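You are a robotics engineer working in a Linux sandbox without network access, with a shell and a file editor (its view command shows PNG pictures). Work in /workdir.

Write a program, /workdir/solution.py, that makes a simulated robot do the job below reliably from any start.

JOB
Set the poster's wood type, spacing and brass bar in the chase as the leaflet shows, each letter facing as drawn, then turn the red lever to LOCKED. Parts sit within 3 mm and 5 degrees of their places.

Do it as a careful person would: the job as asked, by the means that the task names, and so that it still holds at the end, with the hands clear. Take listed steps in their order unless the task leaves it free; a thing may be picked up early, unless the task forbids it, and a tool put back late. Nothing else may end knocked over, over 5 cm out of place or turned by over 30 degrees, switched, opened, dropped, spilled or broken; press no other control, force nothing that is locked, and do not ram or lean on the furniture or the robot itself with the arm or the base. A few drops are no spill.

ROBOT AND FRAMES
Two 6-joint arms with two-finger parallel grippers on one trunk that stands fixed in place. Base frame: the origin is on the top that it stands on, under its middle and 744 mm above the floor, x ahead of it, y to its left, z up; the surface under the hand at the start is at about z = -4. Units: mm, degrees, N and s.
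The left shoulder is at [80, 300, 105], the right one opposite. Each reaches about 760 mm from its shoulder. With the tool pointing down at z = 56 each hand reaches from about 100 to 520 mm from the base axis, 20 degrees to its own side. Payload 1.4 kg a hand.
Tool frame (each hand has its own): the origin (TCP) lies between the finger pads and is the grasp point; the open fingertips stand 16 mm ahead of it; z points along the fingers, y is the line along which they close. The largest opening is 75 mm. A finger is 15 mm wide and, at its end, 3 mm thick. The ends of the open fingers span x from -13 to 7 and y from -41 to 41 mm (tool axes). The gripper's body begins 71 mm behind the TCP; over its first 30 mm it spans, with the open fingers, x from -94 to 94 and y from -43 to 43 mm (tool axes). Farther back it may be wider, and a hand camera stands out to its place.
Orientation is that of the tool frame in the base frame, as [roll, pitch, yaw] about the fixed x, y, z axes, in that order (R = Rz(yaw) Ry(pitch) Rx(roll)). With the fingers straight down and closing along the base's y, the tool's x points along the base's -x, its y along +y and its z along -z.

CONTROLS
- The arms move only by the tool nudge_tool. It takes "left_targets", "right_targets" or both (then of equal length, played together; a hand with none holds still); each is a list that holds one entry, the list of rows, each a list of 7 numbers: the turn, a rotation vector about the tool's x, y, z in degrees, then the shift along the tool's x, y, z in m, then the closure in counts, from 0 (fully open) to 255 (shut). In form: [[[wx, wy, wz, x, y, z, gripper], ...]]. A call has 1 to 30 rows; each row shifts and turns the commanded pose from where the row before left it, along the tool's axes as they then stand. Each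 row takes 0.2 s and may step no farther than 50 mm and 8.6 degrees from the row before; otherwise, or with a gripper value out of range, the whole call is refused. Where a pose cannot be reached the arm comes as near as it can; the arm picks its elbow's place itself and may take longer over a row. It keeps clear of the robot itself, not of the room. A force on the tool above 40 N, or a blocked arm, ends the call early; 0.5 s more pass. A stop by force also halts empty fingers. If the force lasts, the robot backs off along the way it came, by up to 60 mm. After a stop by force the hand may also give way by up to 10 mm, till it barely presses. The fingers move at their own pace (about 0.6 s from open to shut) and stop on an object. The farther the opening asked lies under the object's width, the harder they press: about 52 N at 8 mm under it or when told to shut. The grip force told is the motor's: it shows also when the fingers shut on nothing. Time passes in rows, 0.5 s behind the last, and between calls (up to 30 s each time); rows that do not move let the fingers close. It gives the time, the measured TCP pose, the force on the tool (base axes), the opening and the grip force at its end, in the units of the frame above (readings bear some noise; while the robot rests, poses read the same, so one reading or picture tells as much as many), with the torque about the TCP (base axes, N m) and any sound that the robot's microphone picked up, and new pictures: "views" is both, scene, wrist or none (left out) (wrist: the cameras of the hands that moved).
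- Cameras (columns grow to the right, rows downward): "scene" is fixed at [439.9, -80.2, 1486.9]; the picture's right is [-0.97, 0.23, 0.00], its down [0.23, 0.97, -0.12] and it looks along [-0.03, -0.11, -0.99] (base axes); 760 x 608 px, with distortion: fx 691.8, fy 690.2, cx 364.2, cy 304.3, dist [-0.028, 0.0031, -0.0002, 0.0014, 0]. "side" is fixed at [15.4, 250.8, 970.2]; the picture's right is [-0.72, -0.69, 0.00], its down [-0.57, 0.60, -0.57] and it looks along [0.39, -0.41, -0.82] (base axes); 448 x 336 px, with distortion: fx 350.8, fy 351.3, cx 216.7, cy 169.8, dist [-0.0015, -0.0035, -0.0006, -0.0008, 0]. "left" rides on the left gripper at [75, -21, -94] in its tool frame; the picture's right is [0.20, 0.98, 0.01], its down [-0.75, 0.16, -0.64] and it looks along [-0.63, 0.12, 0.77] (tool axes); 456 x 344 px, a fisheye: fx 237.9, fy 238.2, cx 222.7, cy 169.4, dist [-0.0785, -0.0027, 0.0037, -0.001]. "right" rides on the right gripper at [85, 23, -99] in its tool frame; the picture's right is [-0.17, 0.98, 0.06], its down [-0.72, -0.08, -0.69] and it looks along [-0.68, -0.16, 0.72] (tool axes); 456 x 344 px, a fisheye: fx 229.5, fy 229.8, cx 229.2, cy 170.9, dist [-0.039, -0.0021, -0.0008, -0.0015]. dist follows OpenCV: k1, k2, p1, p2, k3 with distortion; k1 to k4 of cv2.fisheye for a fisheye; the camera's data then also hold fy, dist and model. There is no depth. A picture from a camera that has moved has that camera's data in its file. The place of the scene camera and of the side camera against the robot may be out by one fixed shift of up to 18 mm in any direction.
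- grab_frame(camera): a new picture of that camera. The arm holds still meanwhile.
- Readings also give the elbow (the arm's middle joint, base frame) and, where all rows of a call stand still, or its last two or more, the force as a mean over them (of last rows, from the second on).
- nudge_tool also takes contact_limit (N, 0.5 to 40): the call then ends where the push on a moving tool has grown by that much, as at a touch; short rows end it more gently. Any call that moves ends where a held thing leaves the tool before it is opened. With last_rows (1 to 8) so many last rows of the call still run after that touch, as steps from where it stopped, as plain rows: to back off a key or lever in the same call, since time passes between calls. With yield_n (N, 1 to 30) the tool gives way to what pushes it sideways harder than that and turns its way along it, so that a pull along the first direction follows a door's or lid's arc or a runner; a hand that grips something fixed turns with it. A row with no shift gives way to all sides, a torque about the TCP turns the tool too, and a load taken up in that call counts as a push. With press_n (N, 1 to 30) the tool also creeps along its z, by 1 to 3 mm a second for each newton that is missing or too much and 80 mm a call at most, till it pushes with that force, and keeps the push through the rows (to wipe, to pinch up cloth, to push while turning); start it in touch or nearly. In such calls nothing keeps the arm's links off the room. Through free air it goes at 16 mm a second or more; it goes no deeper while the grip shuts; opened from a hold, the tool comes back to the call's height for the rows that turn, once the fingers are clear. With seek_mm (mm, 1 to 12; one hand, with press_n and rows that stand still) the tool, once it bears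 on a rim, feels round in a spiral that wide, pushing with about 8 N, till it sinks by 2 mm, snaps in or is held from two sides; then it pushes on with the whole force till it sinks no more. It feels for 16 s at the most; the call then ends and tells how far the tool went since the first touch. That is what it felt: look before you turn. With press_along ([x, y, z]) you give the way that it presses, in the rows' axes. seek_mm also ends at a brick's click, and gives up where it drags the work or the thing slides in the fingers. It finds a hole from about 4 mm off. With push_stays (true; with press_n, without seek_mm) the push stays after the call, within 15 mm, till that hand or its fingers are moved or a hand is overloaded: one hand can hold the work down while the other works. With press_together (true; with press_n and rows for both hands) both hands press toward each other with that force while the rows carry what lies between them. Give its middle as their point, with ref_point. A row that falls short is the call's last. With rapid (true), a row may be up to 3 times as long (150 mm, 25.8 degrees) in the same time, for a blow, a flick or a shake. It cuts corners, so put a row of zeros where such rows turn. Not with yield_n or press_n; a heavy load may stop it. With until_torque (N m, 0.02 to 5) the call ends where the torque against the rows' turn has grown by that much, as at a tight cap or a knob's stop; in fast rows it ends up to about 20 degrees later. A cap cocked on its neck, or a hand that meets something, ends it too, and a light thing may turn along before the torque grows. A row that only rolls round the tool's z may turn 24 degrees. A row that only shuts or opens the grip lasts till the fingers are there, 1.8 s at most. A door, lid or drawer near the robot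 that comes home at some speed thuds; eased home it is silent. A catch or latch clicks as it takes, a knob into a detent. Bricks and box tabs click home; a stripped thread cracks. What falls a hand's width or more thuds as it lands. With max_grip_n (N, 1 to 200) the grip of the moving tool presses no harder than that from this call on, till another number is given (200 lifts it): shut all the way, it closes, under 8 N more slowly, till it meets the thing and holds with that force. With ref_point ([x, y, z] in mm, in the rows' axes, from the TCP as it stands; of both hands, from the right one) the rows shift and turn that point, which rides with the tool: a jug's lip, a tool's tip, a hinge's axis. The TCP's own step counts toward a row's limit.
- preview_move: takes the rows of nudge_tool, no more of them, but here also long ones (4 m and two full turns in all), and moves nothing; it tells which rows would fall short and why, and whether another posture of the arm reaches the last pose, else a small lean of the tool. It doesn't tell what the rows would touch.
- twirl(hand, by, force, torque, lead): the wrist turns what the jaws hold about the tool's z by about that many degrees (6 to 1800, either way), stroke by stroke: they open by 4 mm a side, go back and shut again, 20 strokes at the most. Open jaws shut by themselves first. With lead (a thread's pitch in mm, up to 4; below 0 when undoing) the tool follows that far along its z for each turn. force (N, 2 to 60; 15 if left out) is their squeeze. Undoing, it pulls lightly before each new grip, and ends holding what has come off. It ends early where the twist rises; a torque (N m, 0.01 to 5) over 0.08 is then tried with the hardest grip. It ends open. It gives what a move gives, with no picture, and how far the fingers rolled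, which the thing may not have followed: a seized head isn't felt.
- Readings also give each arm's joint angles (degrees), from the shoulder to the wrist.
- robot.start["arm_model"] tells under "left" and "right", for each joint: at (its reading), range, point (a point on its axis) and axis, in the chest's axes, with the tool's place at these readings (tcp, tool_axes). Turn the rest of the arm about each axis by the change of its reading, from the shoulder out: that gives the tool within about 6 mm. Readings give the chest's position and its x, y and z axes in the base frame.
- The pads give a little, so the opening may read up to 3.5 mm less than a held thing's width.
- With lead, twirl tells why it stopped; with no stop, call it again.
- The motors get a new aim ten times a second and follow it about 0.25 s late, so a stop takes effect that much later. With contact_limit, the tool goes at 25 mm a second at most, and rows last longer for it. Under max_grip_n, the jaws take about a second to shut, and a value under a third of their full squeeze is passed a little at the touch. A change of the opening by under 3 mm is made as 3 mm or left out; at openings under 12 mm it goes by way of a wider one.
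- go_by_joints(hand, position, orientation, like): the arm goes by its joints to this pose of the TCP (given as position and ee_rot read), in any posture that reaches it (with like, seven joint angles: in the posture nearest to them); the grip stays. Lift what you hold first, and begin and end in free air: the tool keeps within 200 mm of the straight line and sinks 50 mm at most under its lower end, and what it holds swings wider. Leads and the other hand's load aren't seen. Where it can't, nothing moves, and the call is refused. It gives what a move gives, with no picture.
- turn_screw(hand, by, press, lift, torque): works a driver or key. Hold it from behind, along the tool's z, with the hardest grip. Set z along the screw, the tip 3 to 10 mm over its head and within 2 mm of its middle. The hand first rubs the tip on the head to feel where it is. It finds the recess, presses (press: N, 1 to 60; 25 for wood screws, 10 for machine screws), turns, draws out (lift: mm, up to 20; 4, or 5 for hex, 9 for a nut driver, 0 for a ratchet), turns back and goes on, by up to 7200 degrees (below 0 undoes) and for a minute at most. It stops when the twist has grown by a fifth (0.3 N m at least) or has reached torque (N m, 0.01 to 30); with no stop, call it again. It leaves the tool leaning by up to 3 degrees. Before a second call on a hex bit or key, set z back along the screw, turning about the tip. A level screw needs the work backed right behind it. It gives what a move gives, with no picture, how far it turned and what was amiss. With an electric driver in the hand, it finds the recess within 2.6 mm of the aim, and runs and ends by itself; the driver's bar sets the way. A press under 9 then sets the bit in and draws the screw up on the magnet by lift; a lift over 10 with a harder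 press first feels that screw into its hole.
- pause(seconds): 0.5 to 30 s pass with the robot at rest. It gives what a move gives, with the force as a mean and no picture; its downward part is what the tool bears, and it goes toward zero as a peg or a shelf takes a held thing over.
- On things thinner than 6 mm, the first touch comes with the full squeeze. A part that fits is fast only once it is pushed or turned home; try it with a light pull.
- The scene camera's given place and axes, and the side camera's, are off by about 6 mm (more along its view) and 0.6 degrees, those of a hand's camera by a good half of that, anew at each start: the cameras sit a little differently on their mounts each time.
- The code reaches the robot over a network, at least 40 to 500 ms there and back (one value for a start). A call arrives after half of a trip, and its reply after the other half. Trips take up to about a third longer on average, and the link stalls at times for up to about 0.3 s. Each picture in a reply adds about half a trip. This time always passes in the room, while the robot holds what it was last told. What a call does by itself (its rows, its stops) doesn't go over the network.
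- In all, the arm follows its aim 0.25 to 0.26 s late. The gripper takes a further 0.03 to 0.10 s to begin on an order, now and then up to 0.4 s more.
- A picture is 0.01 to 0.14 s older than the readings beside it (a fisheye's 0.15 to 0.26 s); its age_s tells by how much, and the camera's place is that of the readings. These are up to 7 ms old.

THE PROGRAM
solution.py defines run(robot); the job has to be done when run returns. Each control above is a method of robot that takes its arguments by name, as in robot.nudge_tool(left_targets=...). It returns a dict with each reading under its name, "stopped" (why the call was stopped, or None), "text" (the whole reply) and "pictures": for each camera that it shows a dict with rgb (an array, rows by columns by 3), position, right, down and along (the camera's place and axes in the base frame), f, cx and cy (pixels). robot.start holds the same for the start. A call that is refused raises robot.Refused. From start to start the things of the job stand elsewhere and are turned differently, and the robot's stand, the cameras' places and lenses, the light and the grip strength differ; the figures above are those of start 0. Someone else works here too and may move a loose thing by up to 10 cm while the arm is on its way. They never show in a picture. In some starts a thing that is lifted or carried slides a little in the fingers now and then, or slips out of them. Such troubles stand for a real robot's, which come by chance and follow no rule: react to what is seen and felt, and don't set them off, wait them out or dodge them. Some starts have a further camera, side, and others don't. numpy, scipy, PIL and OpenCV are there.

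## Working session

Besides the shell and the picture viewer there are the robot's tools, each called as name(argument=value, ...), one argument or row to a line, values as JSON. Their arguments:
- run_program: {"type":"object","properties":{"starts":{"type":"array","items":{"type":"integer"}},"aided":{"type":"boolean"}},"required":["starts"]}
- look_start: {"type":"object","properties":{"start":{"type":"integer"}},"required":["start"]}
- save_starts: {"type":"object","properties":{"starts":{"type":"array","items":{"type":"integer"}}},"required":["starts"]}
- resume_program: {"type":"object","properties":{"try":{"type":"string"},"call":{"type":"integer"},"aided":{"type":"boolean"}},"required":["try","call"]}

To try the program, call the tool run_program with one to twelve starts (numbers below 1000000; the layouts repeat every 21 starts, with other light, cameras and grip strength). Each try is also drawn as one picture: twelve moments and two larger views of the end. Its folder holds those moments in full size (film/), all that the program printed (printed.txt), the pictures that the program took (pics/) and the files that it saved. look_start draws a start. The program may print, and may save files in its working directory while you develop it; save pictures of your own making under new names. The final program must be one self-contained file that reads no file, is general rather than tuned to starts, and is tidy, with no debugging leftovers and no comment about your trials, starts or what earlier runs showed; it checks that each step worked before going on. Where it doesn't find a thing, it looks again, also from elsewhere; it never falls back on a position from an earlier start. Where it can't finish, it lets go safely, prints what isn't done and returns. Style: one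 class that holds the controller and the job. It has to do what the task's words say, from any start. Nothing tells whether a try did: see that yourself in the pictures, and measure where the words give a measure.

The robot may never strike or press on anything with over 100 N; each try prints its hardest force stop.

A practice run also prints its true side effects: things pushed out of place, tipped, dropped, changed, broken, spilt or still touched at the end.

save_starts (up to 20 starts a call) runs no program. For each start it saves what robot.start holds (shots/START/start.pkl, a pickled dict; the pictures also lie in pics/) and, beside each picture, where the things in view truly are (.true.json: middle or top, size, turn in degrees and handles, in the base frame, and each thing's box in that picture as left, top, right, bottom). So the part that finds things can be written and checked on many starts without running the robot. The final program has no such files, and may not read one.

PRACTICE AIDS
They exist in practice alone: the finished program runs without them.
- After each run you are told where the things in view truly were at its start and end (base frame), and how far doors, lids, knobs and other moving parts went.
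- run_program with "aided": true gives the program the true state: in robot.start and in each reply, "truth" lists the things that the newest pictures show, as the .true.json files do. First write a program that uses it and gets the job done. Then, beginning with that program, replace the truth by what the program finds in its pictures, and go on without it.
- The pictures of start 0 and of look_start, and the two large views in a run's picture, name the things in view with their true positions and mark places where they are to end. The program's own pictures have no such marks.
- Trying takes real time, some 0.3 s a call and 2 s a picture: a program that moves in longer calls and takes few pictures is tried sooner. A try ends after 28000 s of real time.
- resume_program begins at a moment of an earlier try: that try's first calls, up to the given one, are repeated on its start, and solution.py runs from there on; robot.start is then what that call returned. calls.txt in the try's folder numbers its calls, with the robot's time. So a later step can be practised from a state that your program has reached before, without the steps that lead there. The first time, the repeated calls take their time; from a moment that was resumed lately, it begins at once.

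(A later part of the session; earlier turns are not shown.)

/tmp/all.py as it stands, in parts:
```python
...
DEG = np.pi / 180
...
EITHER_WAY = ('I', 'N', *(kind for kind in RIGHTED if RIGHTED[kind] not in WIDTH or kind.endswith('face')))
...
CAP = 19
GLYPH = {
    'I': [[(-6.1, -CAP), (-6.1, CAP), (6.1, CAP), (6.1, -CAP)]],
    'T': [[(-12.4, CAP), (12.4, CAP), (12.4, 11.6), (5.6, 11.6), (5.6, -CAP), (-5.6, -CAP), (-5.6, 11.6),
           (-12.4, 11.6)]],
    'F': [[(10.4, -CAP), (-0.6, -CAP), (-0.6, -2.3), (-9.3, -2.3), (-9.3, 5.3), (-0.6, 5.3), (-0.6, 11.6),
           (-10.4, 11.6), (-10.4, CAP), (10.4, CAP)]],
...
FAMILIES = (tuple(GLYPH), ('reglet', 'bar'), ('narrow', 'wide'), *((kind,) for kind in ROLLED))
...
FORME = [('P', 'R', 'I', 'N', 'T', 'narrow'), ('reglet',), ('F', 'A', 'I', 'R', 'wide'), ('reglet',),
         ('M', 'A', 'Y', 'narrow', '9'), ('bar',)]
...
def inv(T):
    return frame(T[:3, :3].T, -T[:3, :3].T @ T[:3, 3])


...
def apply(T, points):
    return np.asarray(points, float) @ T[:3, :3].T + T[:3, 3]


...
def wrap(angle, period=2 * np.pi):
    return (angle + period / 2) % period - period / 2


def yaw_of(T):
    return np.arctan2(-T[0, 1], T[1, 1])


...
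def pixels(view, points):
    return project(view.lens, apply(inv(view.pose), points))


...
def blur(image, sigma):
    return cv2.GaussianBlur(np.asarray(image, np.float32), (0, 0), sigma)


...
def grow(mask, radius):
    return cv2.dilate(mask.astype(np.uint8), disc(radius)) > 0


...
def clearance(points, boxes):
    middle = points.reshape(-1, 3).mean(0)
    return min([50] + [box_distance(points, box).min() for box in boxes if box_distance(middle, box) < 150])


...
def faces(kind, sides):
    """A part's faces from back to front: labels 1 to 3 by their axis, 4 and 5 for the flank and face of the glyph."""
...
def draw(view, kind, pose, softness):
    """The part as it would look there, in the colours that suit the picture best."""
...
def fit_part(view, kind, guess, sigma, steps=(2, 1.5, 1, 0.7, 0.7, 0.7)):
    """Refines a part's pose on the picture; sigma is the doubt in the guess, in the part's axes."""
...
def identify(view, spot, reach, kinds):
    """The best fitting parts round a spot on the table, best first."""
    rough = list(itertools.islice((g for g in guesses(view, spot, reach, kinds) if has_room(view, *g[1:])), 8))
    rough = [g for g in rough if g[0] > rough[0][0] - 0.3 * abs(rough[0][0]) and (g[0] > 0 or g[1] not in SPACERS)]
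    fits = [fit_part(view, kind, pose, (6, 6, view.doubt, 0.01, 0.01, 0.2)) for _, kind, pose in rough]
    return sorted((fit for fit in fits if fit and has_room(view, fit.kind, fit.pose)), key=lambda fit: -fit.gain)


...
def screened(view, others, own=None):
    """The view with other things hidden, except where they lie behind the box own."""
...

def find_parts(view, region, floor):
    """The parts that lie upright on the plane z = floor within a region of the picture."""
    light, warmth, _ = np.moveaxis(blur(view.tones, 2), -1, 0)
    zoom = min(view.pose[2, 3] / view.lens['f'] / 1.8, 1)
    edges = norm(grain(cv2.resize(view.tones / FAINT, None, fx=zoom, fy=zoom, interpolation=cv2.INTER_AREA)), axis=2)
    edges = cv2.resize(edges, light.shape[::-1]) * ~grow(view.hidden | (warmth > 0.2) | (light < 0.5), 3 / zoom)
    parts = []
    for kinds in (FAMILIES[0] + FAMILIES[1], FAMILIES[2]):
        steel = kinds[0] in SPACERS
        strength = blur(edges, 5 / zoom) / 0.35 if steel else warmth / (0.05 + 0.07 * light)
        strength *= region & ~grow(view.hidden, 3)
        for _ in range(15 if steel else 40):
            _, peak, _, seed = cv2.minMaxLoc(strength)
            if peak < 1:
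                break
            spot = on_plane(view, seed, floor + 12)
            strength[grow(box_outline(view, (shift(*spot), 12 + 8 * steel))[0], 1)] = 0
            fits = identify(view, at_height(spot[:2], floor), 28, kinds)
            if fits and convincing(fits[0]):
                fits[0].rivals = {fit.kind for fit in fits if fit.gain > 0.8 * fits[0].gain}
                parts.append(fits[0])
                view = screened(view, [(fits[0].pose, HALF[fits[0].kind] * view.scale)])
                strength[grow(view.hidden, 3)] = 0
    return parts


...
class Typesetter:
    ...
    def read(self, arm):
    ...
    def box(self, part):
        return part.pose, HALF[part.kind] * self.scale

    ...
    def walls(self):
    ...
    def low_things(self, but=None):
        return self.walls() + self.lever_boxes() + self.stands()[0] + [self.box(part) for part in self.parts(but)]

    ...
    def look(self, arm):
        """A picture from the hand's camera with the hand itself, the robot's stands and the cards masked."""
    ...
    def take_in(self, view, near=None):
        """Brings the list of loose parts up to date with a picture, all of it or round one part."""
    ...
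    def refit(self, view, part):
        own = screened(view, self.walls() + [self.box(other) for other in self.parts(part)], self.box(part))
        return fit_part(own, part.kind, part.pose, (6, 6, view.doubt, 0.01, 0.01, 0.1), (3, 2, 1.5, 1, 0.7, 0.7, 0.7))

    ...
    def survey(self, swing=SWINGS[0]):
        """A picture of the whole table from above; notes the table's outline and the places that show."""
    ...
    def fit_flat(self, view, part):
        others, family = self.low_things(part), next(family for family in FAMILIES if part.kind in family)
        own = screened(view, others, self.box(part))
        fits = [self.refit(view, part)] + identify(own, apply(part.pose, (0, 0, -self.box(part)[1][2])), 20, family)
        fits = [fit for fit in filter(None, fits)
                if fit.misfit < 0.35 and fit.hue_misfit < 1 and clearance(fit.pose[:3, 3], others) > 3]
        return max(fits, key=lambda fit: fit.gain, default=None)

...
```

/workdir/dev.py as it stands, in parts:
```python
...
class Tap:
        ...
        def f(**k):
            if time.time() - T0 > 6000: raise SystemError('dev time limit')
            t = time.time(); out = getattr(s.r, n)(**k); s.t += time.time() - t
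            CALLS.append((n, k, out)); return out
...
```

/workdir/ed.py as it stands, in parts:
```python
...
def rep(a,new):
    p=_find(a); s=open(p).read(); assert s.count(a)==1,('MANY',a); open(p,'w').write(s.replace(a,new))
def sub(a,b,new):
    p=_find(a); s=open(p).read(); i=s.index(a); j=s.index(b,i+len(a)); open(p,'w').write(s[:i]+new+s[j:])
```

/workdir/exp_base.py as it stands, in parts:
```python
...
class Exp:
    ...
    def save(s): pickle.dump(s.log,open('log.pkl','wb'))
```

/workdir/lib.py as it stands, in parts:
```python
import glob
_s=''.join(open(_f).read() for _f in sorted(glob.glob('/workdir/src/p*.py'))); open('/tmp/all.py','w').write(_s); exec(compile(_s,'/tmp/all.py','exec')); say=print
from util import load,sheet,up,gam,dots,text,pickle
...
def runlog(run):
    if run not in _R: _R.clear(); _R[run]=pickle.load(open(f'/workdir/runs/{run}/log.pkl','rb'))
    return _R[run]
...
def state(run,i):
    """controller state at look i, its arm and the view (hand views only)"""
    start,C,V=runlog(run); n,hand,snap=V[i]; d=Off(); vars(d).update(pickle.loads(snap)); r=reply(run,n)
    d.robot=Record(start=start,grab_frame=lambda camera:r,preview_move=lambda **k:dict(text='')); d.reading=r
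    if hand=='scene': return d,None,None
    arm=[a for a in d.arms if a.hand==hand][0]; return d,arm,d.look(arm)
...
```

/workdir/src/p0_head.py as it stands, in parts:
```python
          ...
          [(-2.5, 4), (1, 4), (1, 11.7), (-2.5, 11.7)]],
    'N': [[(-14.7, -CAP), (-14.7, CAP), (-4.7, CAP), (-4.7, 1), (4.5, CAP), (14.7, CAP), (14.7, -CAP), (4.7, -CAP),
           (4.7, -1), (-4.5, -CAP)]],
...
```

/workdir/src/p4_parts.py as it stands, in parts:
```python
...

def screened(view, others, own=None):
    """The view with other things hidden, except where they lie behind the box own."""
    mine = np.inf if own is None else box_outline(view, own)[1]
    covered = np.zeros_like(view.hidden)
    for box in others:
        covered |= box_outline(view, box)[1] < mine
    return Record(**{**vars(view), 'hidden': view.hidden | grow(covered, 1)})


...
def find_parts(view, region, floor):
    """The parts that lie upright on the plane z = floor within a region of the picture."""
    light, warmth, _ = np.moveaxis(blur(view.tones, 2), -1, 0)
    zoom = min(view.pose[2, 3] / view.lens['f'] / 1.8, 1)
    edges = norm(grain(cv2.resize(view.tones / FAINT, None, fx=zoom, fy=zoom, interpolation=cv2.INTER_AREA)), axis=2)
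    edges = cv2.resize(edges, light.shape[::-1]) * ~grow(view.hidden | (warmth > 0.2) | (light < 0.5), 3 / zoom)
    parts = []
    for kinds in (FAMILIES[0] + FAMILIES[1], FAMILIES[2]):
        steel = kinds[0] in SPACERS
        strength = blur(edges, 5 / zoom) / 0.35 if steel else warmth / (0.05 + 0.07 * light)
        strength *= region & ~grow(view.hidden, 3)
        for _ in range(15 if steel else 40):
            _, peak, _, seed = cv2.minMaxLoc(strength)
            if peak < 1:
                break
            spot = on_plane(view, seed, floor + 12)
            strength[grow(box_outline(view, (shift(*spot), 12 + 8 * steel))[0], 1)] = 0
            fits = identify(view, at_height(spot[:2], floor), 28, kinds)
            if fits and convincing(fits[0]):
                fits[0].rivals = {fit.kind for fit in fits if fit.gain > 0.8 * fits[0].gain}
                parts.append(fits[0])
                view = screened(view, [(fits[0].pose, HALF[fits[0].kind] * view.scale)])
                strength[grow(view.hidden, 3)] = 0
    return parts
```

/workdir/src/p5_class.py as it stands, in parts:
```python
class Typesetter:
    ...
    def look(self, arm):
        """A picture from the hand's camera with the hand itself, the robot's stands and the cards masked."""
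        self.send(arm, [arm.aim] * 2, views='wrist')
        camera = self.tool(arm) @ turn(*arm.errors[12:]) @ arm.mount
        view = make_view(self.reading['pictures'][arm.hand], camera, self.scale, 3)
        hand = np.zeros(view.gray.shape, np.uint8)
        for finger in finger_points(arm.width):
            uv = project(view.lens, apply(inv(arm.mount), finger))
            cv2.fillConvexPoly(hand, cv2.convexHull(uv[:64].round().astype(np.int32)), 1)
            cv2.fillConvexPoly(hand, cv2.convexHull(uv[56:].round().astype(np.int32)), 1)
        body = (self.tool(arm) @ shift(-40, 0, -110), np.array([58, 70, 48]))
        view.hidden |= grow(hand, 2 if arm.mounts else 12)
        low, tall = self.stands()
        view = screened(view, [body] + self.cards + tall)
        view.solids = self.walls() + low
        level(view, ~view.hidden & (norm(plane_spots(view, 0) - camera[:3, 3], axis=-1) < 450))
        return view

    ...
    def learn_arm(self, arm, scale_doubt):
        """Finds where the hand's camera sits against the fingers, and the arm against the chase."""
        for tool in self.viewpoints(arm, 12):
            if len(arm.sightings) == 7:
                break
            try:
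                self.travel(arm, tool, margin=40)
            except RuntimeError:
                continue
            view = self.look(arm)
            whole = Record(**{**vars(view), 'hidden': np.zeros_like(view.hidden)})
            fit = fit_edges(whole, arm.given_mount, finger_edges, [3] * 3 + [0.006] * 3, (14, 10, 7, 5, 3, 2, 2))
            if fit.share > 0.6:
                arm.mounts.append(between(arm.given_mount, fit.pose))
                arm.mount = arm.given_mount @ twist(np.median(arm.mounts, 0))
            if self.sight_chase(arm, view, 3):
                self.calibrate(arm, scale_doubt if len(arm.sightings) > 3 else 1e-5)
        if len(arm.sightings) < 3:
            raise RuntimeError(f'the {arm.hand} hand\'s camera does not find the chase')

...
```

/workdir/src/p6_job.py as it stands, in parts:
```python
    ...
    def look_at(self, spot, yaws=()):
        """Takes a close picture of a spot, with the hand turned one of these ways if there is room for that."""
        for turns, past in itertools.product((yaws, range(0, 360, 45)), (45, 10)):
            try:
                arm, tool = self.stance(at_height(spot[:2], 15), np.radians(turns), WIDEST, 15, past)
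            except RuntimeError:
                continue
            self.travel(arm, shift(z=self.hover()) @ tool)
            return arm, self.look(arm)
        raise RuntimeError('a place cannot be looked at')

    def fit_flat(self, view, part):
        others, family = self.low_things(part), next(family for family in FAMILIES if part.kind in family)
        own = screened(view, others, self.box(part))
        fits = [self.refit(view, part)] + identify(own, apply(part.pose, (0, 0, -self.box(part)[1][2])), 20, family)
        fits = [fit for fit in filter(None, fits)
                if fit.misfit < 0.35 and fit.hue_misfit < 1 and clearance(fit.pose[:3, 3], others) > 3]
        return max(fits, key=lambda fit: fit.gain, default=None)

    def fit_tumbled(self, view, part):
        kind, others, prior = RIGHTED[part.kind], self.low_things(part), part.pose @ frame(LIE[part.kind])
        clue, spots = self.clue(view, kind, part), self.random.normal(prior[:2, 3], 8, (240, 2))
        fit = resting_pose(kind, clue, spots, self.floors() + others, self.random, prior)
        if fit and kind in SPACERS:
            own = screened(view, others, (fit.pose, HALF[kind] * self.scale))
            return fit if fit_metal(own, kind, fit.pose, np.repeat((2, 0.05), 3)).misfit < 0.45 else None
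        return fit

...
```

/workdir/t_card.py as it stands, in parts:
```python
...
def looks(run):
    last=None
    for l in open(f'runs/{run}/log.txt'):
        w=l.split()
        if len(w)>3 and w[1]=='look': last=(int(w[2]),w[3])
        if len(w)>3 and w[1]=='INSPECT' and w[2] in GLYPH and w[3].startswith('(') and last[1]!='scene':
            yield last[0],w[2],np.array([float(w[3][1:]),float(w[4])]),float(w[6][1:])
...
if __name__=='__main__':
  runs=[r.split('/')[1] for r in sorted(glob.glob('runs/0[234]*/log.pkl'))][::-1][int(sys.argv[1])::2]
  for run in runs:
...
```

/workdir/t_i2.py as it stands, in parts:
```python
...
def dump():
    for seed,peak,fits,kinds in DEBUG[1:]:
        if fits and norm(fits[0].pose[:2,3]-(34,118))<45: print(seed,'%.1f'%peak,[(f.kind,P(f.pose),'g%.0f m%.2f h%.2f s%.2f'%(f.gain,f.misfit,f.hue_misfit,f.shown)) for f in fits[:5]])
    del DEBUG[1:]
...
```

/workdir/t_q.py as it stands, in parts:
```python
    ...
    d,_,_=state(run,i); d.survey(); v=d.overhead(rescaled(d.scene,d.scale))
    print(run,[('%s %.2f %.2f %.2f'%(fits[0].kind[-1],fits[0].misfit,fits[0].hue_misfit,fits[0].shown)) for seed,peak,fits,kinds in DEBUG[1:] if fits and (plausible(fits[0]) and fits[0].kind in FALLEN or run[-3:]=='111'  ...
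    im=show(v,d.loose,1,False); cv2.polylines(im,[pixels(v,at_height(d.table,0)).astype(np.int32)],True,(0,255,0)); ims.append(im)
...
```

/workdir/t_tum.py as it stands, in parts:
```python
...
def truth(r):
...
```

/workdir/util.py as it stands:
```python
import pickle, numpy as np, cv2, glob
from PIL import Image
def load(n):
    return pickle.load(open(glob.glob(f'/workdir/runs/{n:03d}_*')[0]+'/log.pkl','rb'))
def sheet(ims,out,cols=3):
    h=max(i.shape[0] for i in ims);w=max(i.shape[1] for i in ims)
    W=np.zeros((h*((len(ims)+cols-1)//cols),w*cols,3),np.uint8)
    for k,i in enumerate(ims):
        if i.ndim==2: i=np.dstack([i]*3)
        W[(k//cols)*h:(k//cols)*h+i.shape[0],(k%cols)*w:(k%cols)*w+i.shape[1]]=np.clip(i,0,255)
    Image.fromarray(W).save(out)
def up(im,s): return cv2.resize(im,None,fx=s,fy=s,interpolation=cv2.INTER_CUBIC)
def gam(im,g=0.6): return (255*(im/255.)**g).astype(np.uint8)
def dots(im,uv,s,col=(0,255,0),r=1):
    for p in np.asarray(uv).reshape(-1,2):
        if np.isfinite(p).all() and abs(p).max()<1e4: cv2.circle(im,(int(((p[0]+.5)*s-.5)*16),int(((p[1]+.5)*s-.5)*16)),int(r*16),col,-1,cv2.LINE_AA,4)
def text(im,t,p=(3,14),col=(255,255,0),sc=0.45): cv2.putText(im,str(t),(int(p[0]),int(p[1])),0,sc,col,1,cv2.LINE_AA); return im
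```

```bash
cd /workdir && export OMP_NUM_THREADS=1 && cat > t_coll.py <<'E'
from t_card import *
runs=[r.split('/')[1] for r in sorted(glob.glob('runs/0[234]*/log.pkl')) if r[5:8] in ('020','022','023','024','030','036','037','042')][::-1][int(sys.argv[1])::2]
os.makedirs('/tmp/ids',exist_ok=True)
for run in runs:
    out=[]
    try:
      for i,kind,xy,yaw in looks(run):
        d,arm,v=state(run,i); part=min(d.loose,key=lambda p:norm(p.pose[:2,3]-xy))
        if part.kind not in GLYPH: continue
        cards,d.cards=d.cards,[]; v=Record(**{**vars(v),'hidden':d.look(arm).hidden}); d.cards=cards
        own=screened(v,d.low_things(part),d.box(part))
        fits=[d.refit(v,part)]+identify(own, apply(part.pose, (0, 0, -d.box(part)[1][2])), 20, FAMILIES[0])
        fits=sorted([f for f in fits if f and f.misfit<.35 and f.hue_misfit<1],key=lambda f:-f.gain)
        if not fits: continue
        a=fits[0]; b=next((f for f in fits if f.kind!=a.kind or (a.kind not in EITHER_WAY and abs(wrap(yaw_of(f.pose)-yaw_of(a.pose)))>1)),None)
        e=apply(inv(a.pose),v.pose[:3,3])
        print(run.replace('_start','_'),i,part.kind,kind,a.kind,b and b.kind,'%.3f'%(b.gain/a.gain if b else 0),'mis %.3f %.3f'%(a.misfit,b.misfit if b else 1),'elev %.0f az %.0f'%(np.arcsin(e[2]/norm(e))/DEG,np.arctan2(e[1],e[0])/DEG),flush=True)
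        lens={k:x for k,x in v.lens.items() if k!='rgb'}
        if b and b.gain>.75*a.gain: out.append((i,Record(lens=lens,pose=v.pose,scale=v.scale,doubt=3,close=True,image=v.image.astype(np.float16),hidden=own.hidden),part,fits))
    except Exception as e: print(run,'ERR',repr(e)[:60])
    pickle.dump(out,open(f'/tmp/ids/{run}.pkl','wb'))
E
(timeout 560 python3 t_coll.py 0 > /tmp/c0 & timeout 560 python3 t_coll.py 1 > /tmp/c1; wait); cat /tmp/c0 /tmp/c1 | wc -l; ls /tmp/ids | wc -l; cat /tmp/c0 /tmp/c1 | grep -v ERR | sort -k7 -n -r | head -50
```

```text
1238
74
020_23 54 R R R N 0.986 mis 0.038 0.061 elev 52 az 11
036_316 68 9 9 9 9 0.984 mis 0.037 0.042 elev 40 az 93
023_107 50 R R N R 0.979 mis 0.056 0.044 elev 51 az -169
023_106 65 9 9 9 9 0.977 mis 0.041 0.048 elev 40 az 93
022_19 50 R R R R 0.976 mis 0.023 0.030 elev 50 az -4
036_317 51 R R N A 0.975 mis 0.039 0.048 elev 50 az -172
020_25 28 R R R R 0.974 mis 0.034 0.044 elev 58 az 173
023_110 30 R R R R 0.973 mis 0.033 0.042 elev 58 az 173
036_313 50 R R R R 0.969 mis 0.023 0.032 elev 52 az -15
020_24 32 R R R R 0.967 mis 0.028 0.038 elev 58 az -16
030_307 26 N N N A 0.966 mis 0.043 0.054 elev 45 az -11
024_124 50 R R R R 0.965 mis 0.024 0.033 elev 52 az -7
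024_114 52 R R R R 0.965 mis 0.035 0.045 elev 56 az 170
022_15 33 R R R R 0.965 mis 0.019 0.031 elev 51 az -173
030_304 33 R R R R 0.963 mis 0.026 0.036 elev 55 az 11
036_316 57 R R R R 0.962 mis 0.012 0.025 elev 59 az -7
030_303 50 R R R R 0.962 mis 0.031 0.042 elev 57 az 175
024_116 56 R R R R 0.962 mis 0.035 0.047 elev 49 az -175
030_307 59 R R R R 0.959 mis 0.027 0.038 elev 50 az -13
023_16 24 N N N A 0.959 mis 0.023 0.036 elev 51 az -174
023_109 28 R R R R 0.959 mis 0.020 0.033 elev 57 az 166
030_305 32 R R R R 0.958 mis 0.035 0.047 elev 57 az -8
030_304 60 R R R R 0.958 mis 0.032 0.044 elev 55 az 7
024_118 58 R R R R 0.958 mis 0.031 0.043 elev 51 az -4
023_105 25 N N N A 0.958 mis 0.031 0.046 elev 46 az 2
020_21 25 N N N A 0.958 mis 0.030 0.044 elev 45 az 7
036_312 29 R R R R 0.957 mis 0.038 0.050 elev 50 az -7
022_19 28 R R R R 0.957 mis 0.021 0.035 elev 54 az -170
020_31 30 R R R R 0.957 mis 0.020 0.032 elev 58 az 11
036_319 28 R R R R 0.956 mis 0.019 0.033 elev 57 az 174
036_314 55 R R R R 0.956 mis 0.021 0.034 elev 58 az 8
023_110 57 R R R R 0.955 mis 0.022 0.036 elev 56 az -172
022_20 31 R R R R 0.955 mis 0.024 0.036 elev 56 az 15
022_13 32 R R R R 0.955 mis 0.032 0.049 elev 52 az -166
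036_119 35 R R R R 0.954 mis 0.020 0.035 elev 58 az -169
030_307 34 R R R R 0.954 mis 0.030 0.044 elev 53 az -172
022_16 33 N N N A 0.954 mis 0.024 0.039 elev 52 az -173
024_119 77 R R R R 0.953 mis 0.018 0.034 elev 57 az -171
022_13 57 R R R R 0.953 mis 0.055 0.068 elev 52 az -7
037_310 24 N N N A 0.952 mis 0.023 0.038 elev 51 az -170
036_318 32 R R R R 0.952 mis 0.033 0.047 elev 58 az -10
030_308 32 R R R R 0.952 mis 0.022 0.036 elev 58 az -2
030_304 22 N N N R 0.952 mis 0.070 0.084 elev 48 az -90
024_113 62 R R R R 0.952 mis 0.020 0.034 elev 56 az -167
022_11 32 R R R R 0.952 mis 0.035 0.050 elev 59 az -1
042_325 34 R R R R 0.951 mis 0.030 0.043 elev 58 az 19
036_316 24 N N N A 0.951 mis 0.013 0.029 elev 52 az 166
030_303 30 R R R R 0.951 mis 0.026 0.042 elev 57 az 177
024_124 28 R R R R 0.951 mis 0.024 0.039 elev 52 az -171
020_24 24 N N N R 0.951 mis 0.062 0.076 elev 44 az 75
```

```bash
cd /workdir && export OMP_NUM_THREADS=1 && cat > t_ids.py <<'E'
from lib import *
from PIL import Image
rows=[]
for run,i in (('020_start23',54),('023_start107',50),('036_start317',51),('036_start316',68),('022_start19',50)):
    _,v,part,fits=[o for o in pickle.load(open(f'/tmp/ids/{run}.pkl','rb')) if o[0]==i][0]
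    v.image=v.image.astype(np.float32); v.gray=v.image.mean(2)
    print(run,[(f.kind,round(yaw_of(f.pose)/DEG),round(float(f.gain)),round(float(f.misfit),3),round(float(f.hue_misfit),3),round(float(f.pose[2,3]-part.pose[2,3]),1)) for f in fits[:5]])
    c=pixels(v,fits[0].pose[:3,3]).astype(int); crop=np.s_[c[1]-42:c[1]+42,c[0]-48:c[0]+48]
    ims=[v.image[crop]]
    for f in fits[:4]:
        d=draw(v,f.kind,f.pose,0); im=v.image.copy(); im[d.low[1]:d.low[1]+d.drawn.shape[0],d.low[0]:d.low[0]+d.drawn.shape[1]]=d.drawn; ims.append(im[crop])
    while len(ims)<5: ims.append(ims[0]*0)
    rows.append(np.hstack(ims))
Image.fromarray(cv2.resize(np.clip(np.vstack(rows)*290,0,255).astype(np.uint8),None,fx=2.4,fy=2.4,interpolation=cv2.INTER_CUBIC)).save('v/a.png')
E
python3 t_ids.py
```

```text
020_start23 [('R', -176, 520, 0.038, 0.038, -2.1), ('R', -176, 515, 0.041, 0.043, -2.5), ('N', 4, 513, 0.061, 0.066, -2.5), ('R', 4, 489, 0.057, 0.066, -3.1), ('A', 5, 479, 0.072, 0.086, -2.4)]
023_start107 [('N', 4, 786, 0.056, 0.07, -1.6), ('R', -175, 770, 0.044, 0.051, -0.5), ('R', -175, 767, 0.046, 0.054, -0.5), ('A', -176, 763, 0.066, 0.085, -0.9), ('R', 5, 752, 0.057, 0.072, -0.6)]
036_start317 [('N', 3, 497, 0.039, 0.049, -0.4), ('A', -177, 484, 0.048, 0.068, -0.3), ('R', 3, 477, 0.048, 0.049, 0.9), ('R', -177, 475, 0.045, 0.031, 0.4), ('R', -176, 472, 0.045, 0.031, 0.5)]
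036_start316 [('9', 1, 598, 0.037, 0.039, 0.1), ('9', 1, 597, 0.046, 0.039, -0.4), ('9', -179, 589, 0.042, 0.049, 0.2), ('F', -1, 510, 0.079, 0.127, 1.2), ('F', -180, 500, 0.086, 0.149, 0.3)]
022_start19 [('R', -150, 638, 0.023, 0.048, -1.5), ('R', -150, 638, 0.023, 0.047, -1.5), ('R', 30, 623, 0.03, 0.062, -2.1), ('P', 29, 566, 0.05, 0.091, 0.2), ('A', -151, 564, 0.06, 0.133, -2.9)]
```

View /workdir/v/a.png

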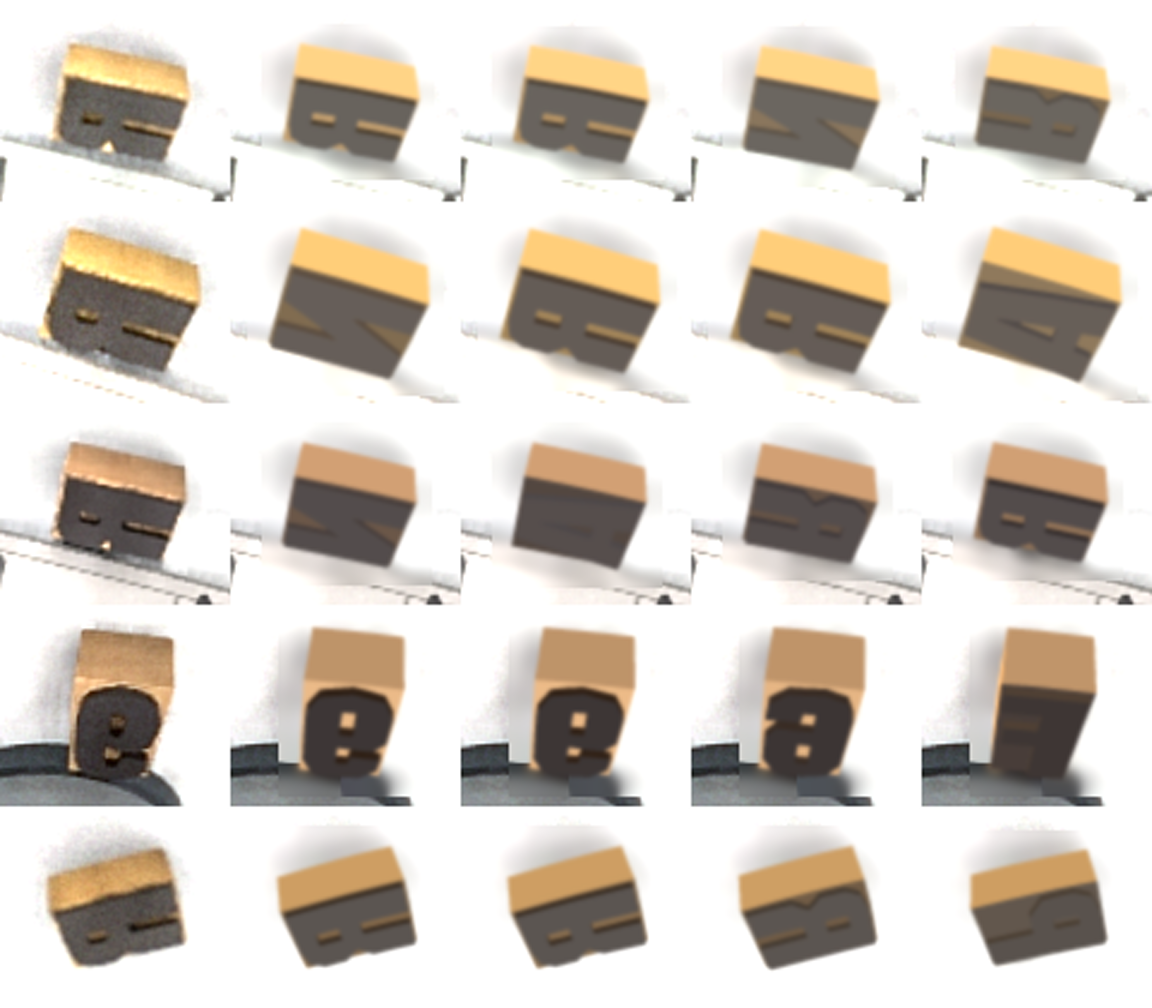

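```bash
cd /workdir && export OMP_NUM_THREADS=1 && cat > t_ids2.py <<'E'
from t_card import *
def detail(d,s=2.5,core=0.95):
    m=(d.body>core)&d.free
    a,b=((lambda im:(im-blur(im*m,s)/(blur(m,s)+1e-6))[m])(x) for x in (blur(d.seen[...,0],0.5),(d.cover@d.usual)[...,0]))
    return a@b/(norm(a)*norm(b)+1e-9)
def detail2(d,s=2.5,core=0.9):
    m=(d.cover[...,2:].sum(2)>core)&d.free
    a,b=((lambda im:(im-blur(im*m,s)/(blur(m,s)+1e-6))[m])(x) for x in (d.seen[...,0],d.cover[...,2]))
    return a@b/(norm(a)*norm(b)+1e-9)
def detail3(d,core=0.9):
    m=(d.cover[...,2:].sum(2)>core)&d.free
    a,b=(x[m]-x[m].mean() for x in (d.seen[...,0],d.cover[...,2]))
    return a@b/(norm(a)*norm(b)+1e-9)
R=[]
for f in sorted(glob.glob('/tmp/ids/*.pkl')):
    run=f.split('/')[-1][:-4]; truth={i:(k,y) for i,k,xy,y in looks(run)}
    for i,v,part,fits in pickle.load(open(f,'rb')):
        v.image=v.image.astype(np.float32); v.gray=v.hidden; k,y=truth[i]
        if fits[0].kind=='I': k='I'
        rows=[]
        for t in fits:
            d=draw(v,t.kind,t.pose,0)
            rows.append((t.kind==k and (k in EITHER_WAY or abs(wrap(yaw_of(t.pose)-y*DEG))<1),t.gain,t.misfit,t.hue_misfit,detail(d),detail2(d),detail3(d),t.shown))
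        R.append((run,i,k,[t.kind for t in fits],np.array(rows,float)))
pickle.dump(R,open('/tmp/R.pkl','wb')); print(len(R))
E
python3 t_ids2.py; cat > t_ids3.py <<'E'
import pickle,numpy as np
R=pickle.load(open('/tmp/R.pkl','rb'))
L=lambda x:np.log(np.maximum(x,1e-6))
S={'gain':lambda r:L(r[:,1]),'g/hue.15':lambda r:L(r[:,1])-.15*L(r[:,3]),'d1':lambda r:r[:,4],'d2':lambda r:r[:,5],'d3':lambda r:r[:,6],
'g*(1+d1)':lambda r:L(r[:,1]*(1+r[:,4])),'g*(3+d2)':lambda r:L(r[:,1]*(3+r[:,5])),'g*(3+d3)':lambda r:L(r[:,1]*(3+r[:,6]))}
for n,f in S.items():
    M=[]
    for run,i,k,ks,r in R:
        s=f(r); t=r[:,0]>0
        if t.any() and (~t).any(): M.append((s[t].max()-s[~t].max(),run[:3]+run[9:],i,k,ks[np.where(t,-99,s).argmax()]))
    M.sort(); print(n,np.percentile([m[0] for m in M],(1,5,25,50)).round(3),' '.join('%.3f:%s:%d:%s/%s'%m for m in M[:6]))
E
python3 t_ids3.py
```

```text
506
gain [0.024 0.043 0.073 0.124] -0.045:036317:51:R/N -0.021:023107:50:R/N 0.014:02023:54:R/N 0.016:036316:68:9/9 0.023:023106:65:9/9 0.024:02219:50:R/R
g/hue.15 [0.069 0.106 0.186 0.26 ] 0.025:036317:51:R/N 0.027:023107:50:R/N 0.051:036316:68:9/9 0.053:023106:65:9/9 0.063:02219:50:R/R 0.068:023110:30:R/R
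d1 [-0.195 -0.056  0.123  0.203] -0.427:030307:59:R/I -0.409:024115:24:N/I -0.250:02316:24:N/I -0.230:024116:32:R/I -0.225:030304:24:N/R -0.195:02215:23:N/R
d2 [-0.322 -0.15   0.072  0.177] -0.542:02316:24:N/I -0.533:030307:59:R/I -0.435:024124:50:R/I -0.400:02219:50:R/I -0.365:037310:24:N/I -0.323:02021:24:N/I
d3 [-0.485 -0.257  0.068  0.165] -0.859:024124:50:R/P -0.685:030307:59:R/I -0.638:030307:26:N/P -0.581:02213:57:R/P -0.571:024115:36:R/P -0.485:02219:50:R/I
g*(1+d1) [0.071 0.155 0.253 0.349] -0.093:02215:23:N/R -0.028:023105:24:N/R -0.008:030304:24:N/R 0.036:030304:22:N/R 0.045:036315:24:N/R 0.071:036316:68:9/9
g*(3+d2) [0.034 0.075 0.145 0.22 ] -0.029:023105:24:N/R -0.004:023110:22:N/A 0.006:036315:24:N/R 0.013:030307:26:N/R 0.019:036315:25:N/R 0.034:02024:24:N/R
g*(3+d3) [0.026 0.095 0.17  0.23 ] -0.023:036315:25:N/A -0.004:02219:50:R/A 0.005:030307:59:R/A 0.014:030305:32:R/R 0.018:036315:26:N/A 0.026:036316:68:9/9
```

```bash
cd /workdir && export OMP_NUM_THREADS=1 && python3 - <<'E'
s=open('t_ids3.py').read()
a=s.index("S={"); b=s.index("for n,f")
s=s[:a]+"S={str(p):(lambda r,p=p:L(r[:,1])-p[0]*L(r[:,3])-p[1]*L(r[:,2])+p[2]*r[:,4]) for p in ((.25,0,0),(.4,0,0),(1,0,0),(.15,.15,0),(0,.3,0),(.25,0,.15),(.2,0,.3),(0,0,.2),(0,0,.3))}\n"+s[b:]
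exec(s)
E
sed -i "s/for run,i in .*:/for run,i in (('022_start15',23),('023_start105',24),('030_start304',24),('036_start315',24)):/" t_ids.py; python3 t_ids.py
```

```text
(0.25, 0, 0) [0.09  0.144 0.259 0.352] 0.058:023107:50:R/N 0.071:036317:51:R/N 0.074:023106:65:9/9 0.074:036316:68:9/9 0.089:030304:22:N/R 0.089:02219:50:R/R
(0.4, 0, 0) [0.137 0.197 0.359 0.485] 0.104:023106:65:9/9 0.106:023107:50:R/N 0.109:036316:68:9/9 0.112:030304:22:N/R 0.129:02219:50:R/R 0.137:023110:30:R/R
(1, 0, 0) [0.29  0.381 0.77  1.007] 0.206:030304:22:N/R 0.226:023106:65:9/9 0.249:036316:68:9/9 0.277:030304:24:N/R 0.287:02219:50:R/R 0.290:024124:50:R/I
(0.15, 0.15, 0) [0.102 0.16  0.266 0.371] 0.006:036317:51:R/N 0.063:023107:50:R/N 0.071:036316:68:9/9 0.078:023106:65:9/9 0.101:030304:22:N/R 0.102:02219:50:R/R
(0, 0.3, 0) [0.099 0.143 0.243 0.346] -0.083:036317:51:R/N 0.053:023107:50:R/N 0.057:036316:68:9/9 0.071:023106:65:9/9 0.097:023110:30:R/R 0.099:02025:28:R/R
(0.25, 0, 0.15) [0.12  0.18  0.303 0.395] 0.076:023107:50:R/N 0.086:023106:65:9/9 0.086:030304:22:N/R 0.087:036316:68:9/9 0.096:036317:51:R/N 0.119:02219:50:R/R
(0.2, 0, 0.3) [0.123 0.193 0.308 0.396] 0.076:030304:22:N/R 0.079:023107:50:R/N 0.088:023106:65:9/9 0.089:036316:68:9/9 0.107:036317:51:R/N 0.123:030304:24:N/R
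(0, 0, 0.2) [0.046 0.088 0.134 0.19 ] -0.008:036317:51:R/N 0.003:023107:50:R/N 0.033:036316:68:9/9 0.039:023106:65:9/9 0.041:02215:23:N/R 0.046:030304:22:N/R
(0, 0, 0.3) [0.045 0.104 0.162 0.223] 0.015:036317:51:R/N 0.016:023107:50:R/N 0.021:02215:23:N/R 0.036:023105:24:N/R 0.042:036316:68:9/9 0.044:030304:22:N/R
022_start15 [('N', 118, 790, 0.039, 0.157, -1.8), ('N', 118, 788, 0.039, 0.161, -2.1), ('R', -62, 729, 0.057, 0.27, 4.6), ('R', 118, 704, 0.066, 0.332, 4.0), ('M', -154, 439, 0.171, 0.558, -11.3)]
023_start105 [('N', 117, 860, 0.05, 0.03, 0.0), ('R', -64, 802, 0.07, 0.072, 5.7), ('R', 116, 793, 0.074, 0.08, 5.2), ('A', 116, 773, 0.078, 0.077, 0.5), ('A', -64, 772, 0.076, 0.063, 0.3)]
030_start304 [('N', 74, 252, 0.107, 0.354, -8.8), ('N', 74, 249, 0.109, 0.362, -8.8), ('R', -105, 212, 0.147, 0.395, 1.1), ('R', 74, 208, 0.151, 0.417, 1.1), ('9', -112, 68, 0.254, 0.646, -2.4)]
036_start315 [('N', 118, 936, 0.045, 0.027, -1.0), ('R', -64, 870, 0.065, 0.054, 4.5), ('R', 117, 863, 0.07, 0.067, 4.5), ('N', 118, 853, 0.073, 0.064, -0.2), ('A', -63, 841, 0.07, 0.046, -1.5)]
```

View /workdir/v/a.png

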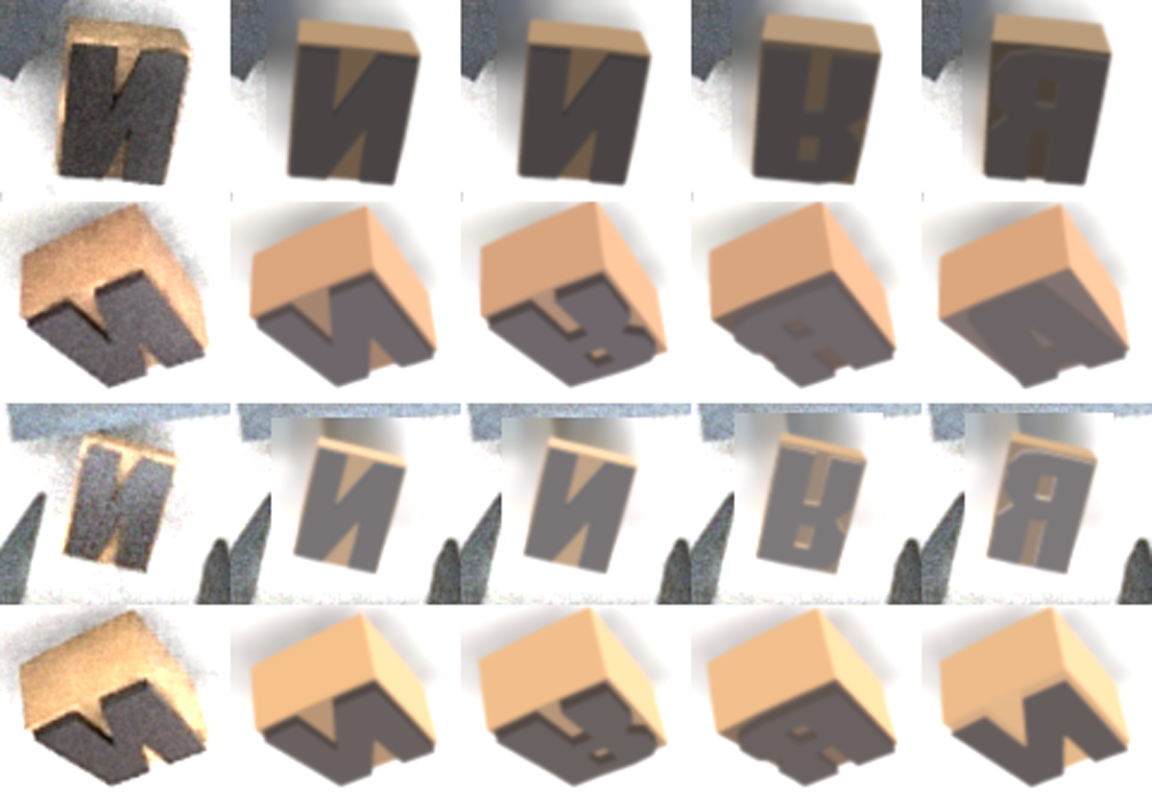

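```bash
cd /workdir && export OMP_NUM_THREADS=1 && cat > t_nn.py <<'E'
from lib import *
V=[]
for f in sorted(glob.glob('/tmp/ids/*.pkl')):
    for i,v,part,fits in pickle.load(open(f,'rb')):
        if fits[0].kind=='N' and part.kind=='N' and fits[0].misfit<.06:
            v.image=v.image.astype(np.float32); v.gray=v.hidden; V.append((v,fits[0].pose)); break
V=V[::2]; print(len(V))
for w,a,b,c in ((14.7,4.7,4.5,1),(14.7,4.7,3,1),(14.7,4.7,2,1),(14.7,4,2.5,1),(14.7,4.3,3,1),(14.7,4.3,2.5,3),(14.7,4.7,3,3),(14.7,4.3,3.3,4.5),(14.3,4.3,3,2),(14,4.3,3,2)):
    h=[(-w,-CAP),(-w,CAP),(-a,CAP),(-a,c),(b,CAP)]; GLYPH['N']=[h+[(-x,-y) for x,y in h]]; faces.cache_clear()
    r=[fit_part(v,'N',p,(6,6,3,.01,.01,.1),(.7,.7)) for v,p in V]
    print(w,a,b,c,np.exp(np.mean(np.log([(f.gain,f.misfit*100,f.hue_misfit*100) for f in r]),0)))
E
python3 t_nn.py; cat ed.py
```

```text
35
14.7 4.7 4.5 1 [726.32   2.95   4.64]
14.7 4.7 3 1 [728.67   2.85   4.57]
14.7 4.7 2 1 [726.03   2.95   4.87]
14.7 4 2.5 1 [736.33   2.54   3.99]
14.7 4.3 3 1 [733.21   2.67   4.16]
14.7 4.3 2.5 3 [734.23   2.62   4.17]
14.7 4.7 3 3 [730.25   2.78   4.44]
14.7 4.3 3.3 4.5 [735.85   2.55   3.95]
14.3 4.3 3 2 [732.35   2.69   4.08]
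14 4.3 3 2 [729.07   2.86   4.32]
import glob
def _find(a):
    hits=[p for p in sorted(glob.glob('/workdir/src/p*.py'))+['/workdir/dev.py'] if a in open(p).read()]
    assert hits,('NOT FOUND',a); return hits[0]
def rep(a,new):
    p=_find(a); s=open(p).read(); assert s.count(a)==1,('MANY',a); open(p,'w').write(s.replace(a,new))
def sub(a,b,new):
    p=_find(a); s=open(p).read(); i=s.index(a); j=s.index(b,i+len(a)); open(p,'w').write(s[:i]+new+s[j:])
```

```bash
cd /workdir && export OMP_NUM_THREADS=1 && sed -i 's/^for w,a,b,c in .*/for w,a,b,c in ((14.7,3.8,3,3),(14.7,3.5,3,2),(14.7,3.2,3,3),(14.7,3.8,3.3,4.5),(14.7,3.5,3.5,3.5),(14.4,3.6,3.1,3)):/' t_nn.py && python3 t_nn.py
```

```text
35
14.7 3.8 3 3 [739.89   2.39   3.67]
14.7 3.5 3 2 [741.33   2.36   3.62]
14.7 3.2 3 3 [743.91   2.24   3.46]
14.7 3.8 3.3 4.5 [740.56   2.37   3.61]
14.7 3.5 3.5 3.5 [741.7    2.34   3.55]
14.4 3.6 3.1 3 [741.02   2.35   3.5 ]
```

```bash
cd /workdir && export OMP_NUM_THREADS=1 && python3 - <<'E'
from ed import *
sub("    'N': [[(-14.7","    'A': [[","""    'N': [[(-14.7, -CAP), (-14.7, CAP), (-3.2, CAP), (-3.2, 3), (3, CAP), (14.7, CAP), (14.7, -CAP), (3.2, -CAP),
           (3.2, -3), (-3, -CAP)]],
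""")
rep("""def screened(view, others, own=None):""","""def masked(view, hidden):
    return Record(**{**vars(view), 'hidden': hidden})


def screened(view, others, own=None):""")
rep("    return Record(**{**vars(view), 'hidden': view.hidden | grow(covered, 1)})","    return masked(view, view.hidden | grow(covered, 1))")
rep("whole = Record(**{**vars(view), 'hidden': np.zeros_like(view.hidden)})","whole = masked(view, np.zeros_like(view.hidden))")
rep("""        view = screened(view, [body] + self.cards + tall)
        view.solids = self.walls() + low
""","""        view = screened(view, [body] + tall)
        view.solids, view.blocked = self.walls() + low, view.hidden
        view = screened(view, self.cards)
""")
sub("    def fit_flat(self, view, part):","    def fit_tumbled",'''    def fit_flat(self, view, part):
        """The best fit in a part's family. Letters differ most in hue, and count where a card is behind them too."""
        others, family = self.low_things(part), next(family for family in FAMILIES if part.kind in family)
        view, power = (masked(view, view.blocked), 0.4) if part.kind in GLYPH else (view, 0)
        own = screened(view, others, self.box(part))
        fits = [self.refit(view, part)] + identify(own, apply(part.pose, (0, 0, -self.box(part)[1][2])), 20, family)
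        fits = [fit for fit in filter(None, fits)
                if fit.misfit < 0.35 and fit.hue_misfit < 1 and clearance(fit.pose[:3, 3], others) > 3]
        return max(fits, key=lambda fit: fit.gain / fit.hue_misfit ** power, default=None)

''')
rep("(yaws, range(0, 360, 45)), (45, 10)):","(yaws, range(0, 360, 45)), (45, 10, -25)):")
rep("warmth / (0.05 + 0.07 * light)","warmth / (0.025 + 0.09 * light)")
E
cat > t_ff.py <<'E'
from t_card import *
runs=[r.split('/')[1] for r in sorted(glob.glob('runs/0[234]*/log.pkl')) if r[5:8] in ('020','023','024','029','030','036','037','039','040','042')][::-1][int(sys.argv[1])::2]
for run in runs:
    try:
      for i,kind,xy,yaw in looks(run):
        d,arm,v=state(run,i); part=min(d.loose,key=lambda p:norm(p.pose[:2,3]-xy))
        if part.kind not in GLYPH or getattr(part,'askew',0): continue
        f=d.fit_flat(v,part)
        ok=f and f.kind==kind and (kind in EITHER_WAY or abs(wrap(yaw_of(f.pose)-yaw*DEG))<1)
        print('ok' if ok else 'DIFF',run,i,part.kind,kind,f and (f.kind,'%.2f %.2f %.2f'%(f.misfit,f.hue_misfit,f.shown)),flush=True)
    except Exception as e: print('ERR',run,repr(e)[:60])
E
(timeout 570 python3 t_ff.py 0 > /tmp/c0 & timeout 570 python3 t_ff.py 1 > /tmp/c1; wait); cat /tmp/c0 /tmp/c1 | grep -c ^ok; cat /tmp/c0 /tmp/c1 | grep -v ^ok
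```

```text
1244
ERR 037_start302 KeyError('fallen I')
DIFF 030_start304 29 I 9 ('I', '0.03 0.02 1.00')
DIFF 030_start304 53 I 9 ('I', '0.04 0.03 1.00')
DIFF 030_start304 55 I P ('I', '0.03 0.02 1.00')
ERR 029_start215 KeyError('fallen N')
DIFF 029_start121 18 I I None
ERR 029_start121 KeyError('fallen N')
DIFF 023_start108 55 R R ('R', '0.31 0.64 0.99')
DIFF 023_start108 92 R I None
DIFF 023_start108 93 I 9 ('I', '0.26 0.89 0.93')
DIFF 023_start108 97 9 R None
DIFF 023_start108 131 R 9 None
DIFF 023_start108 165 9 I None
DIFF 023_start108 166 I N ('I', '0.07 0.03 0.81')
DIFF 023_start108 170 N R ('N', '0.26 0.54 0.98')
DIFF 023_start108 203 R N ('R', '0.32 0.77 0.99')
DIFF 023_start108 237 N I None
DIFF 023_start108 238 I R ('I', '0.07 0.07 1.00')
ERR 037_start305 KeyError('fallen Y')
DIFF 029_start52 20 I N ('I', '0.03 0.04 1.00')
DIFF 029_start52 23 N F ('I', '0.03 0.04 1.00')
ERR 029_start52 KeyError('fallen P')
ERR 029_start202 KeyError('fallen I')
DIFF 020_start31 61 I R ('I', '0.03 0.02 1.00')
```

```bash
cd /workdir && export OMP_NUM_THREADS=1 && grep -E "DROP|INSPECT|look 1[6-9] " runs/029_start121/log.txt | head -8 | cut -c1-120; cat > t_sur2.py <<'E'
from lib import *
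import lib,sys,collections
want=collections.Counter(k for l in FORME for k in l)
src=open('/tmp/all.py').read(); a=src.index('def find_parts'); body=src[a:src.index('\n\n\n',a)]
runs=[r.split('/')[1] for r in sorted(glob.glob('runs/0[234]*/log.pkl')) if r[5:8] in ('023','024','030','036','042')][::-1][int(sys.argv[1])::2]
for run in runs:
    start,C,V=runlog(run)
    i=[k for k,v in enumerate(V) if v[1]=='scene' and k>3][0]; out=[]
    for b in (body.replace('0.025 + 0.09','0.05 + 0.07'),body):
        exec(b,vars(lib))
        d,_,_=state(run,i); d.dropped=set(); d.shunned=[]; d.table=np.zeros((0,2),np.float32); d.take_in(d.survey())
        n=collections.Counter(p.kind for p in d.loose); out.append(('miss',*sorted((want-n).elements()),'extra',*sorted((n-want).elements())))
    print(run,*out[0],*(('|',*out[1]) if out[0]!=out[1] else ()),flush=True)
E
(timeout 570 python3 t_sur2.py 0 > /tmp/c0 2>&1 & timeout 570 python3 t_sur2.py 1 > /tmp/c1 2>&1; wait); cat /tmp/c0 /tmp/c1 | wc -l;  cat /tmp/c0 /tmp/c1 | grep -v "miss extra$"
```

```text
58   look 16 left
58  INSPECT I (-70.4 278.7 6.5 y3.5 t0.0) fix [ 1.39 -5.38  1.25]
66   look 17 left
74   look 18 left
74  INSPECT I (-49.7 224.6 7.0 y119.7 t0.0) fix [ 6.1  -9.95  5.68]
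81   look 19 left
91  INSPECT P (70.1 -364.1 6.5 y173.2 t0.0) fix [-2.31  3.85  0.7 ]
108  INSPECT N (133.8 235.6 6.5 y30.9 t0.0) fix [-2.41 -5.25  1.29]
14
042_start325 miss I R R extra N N | miss R R extra N N
036_start316 miss I extra
036_start119 miss I extra
036_start321 miss M extra N
030_start311 miss I extra
```

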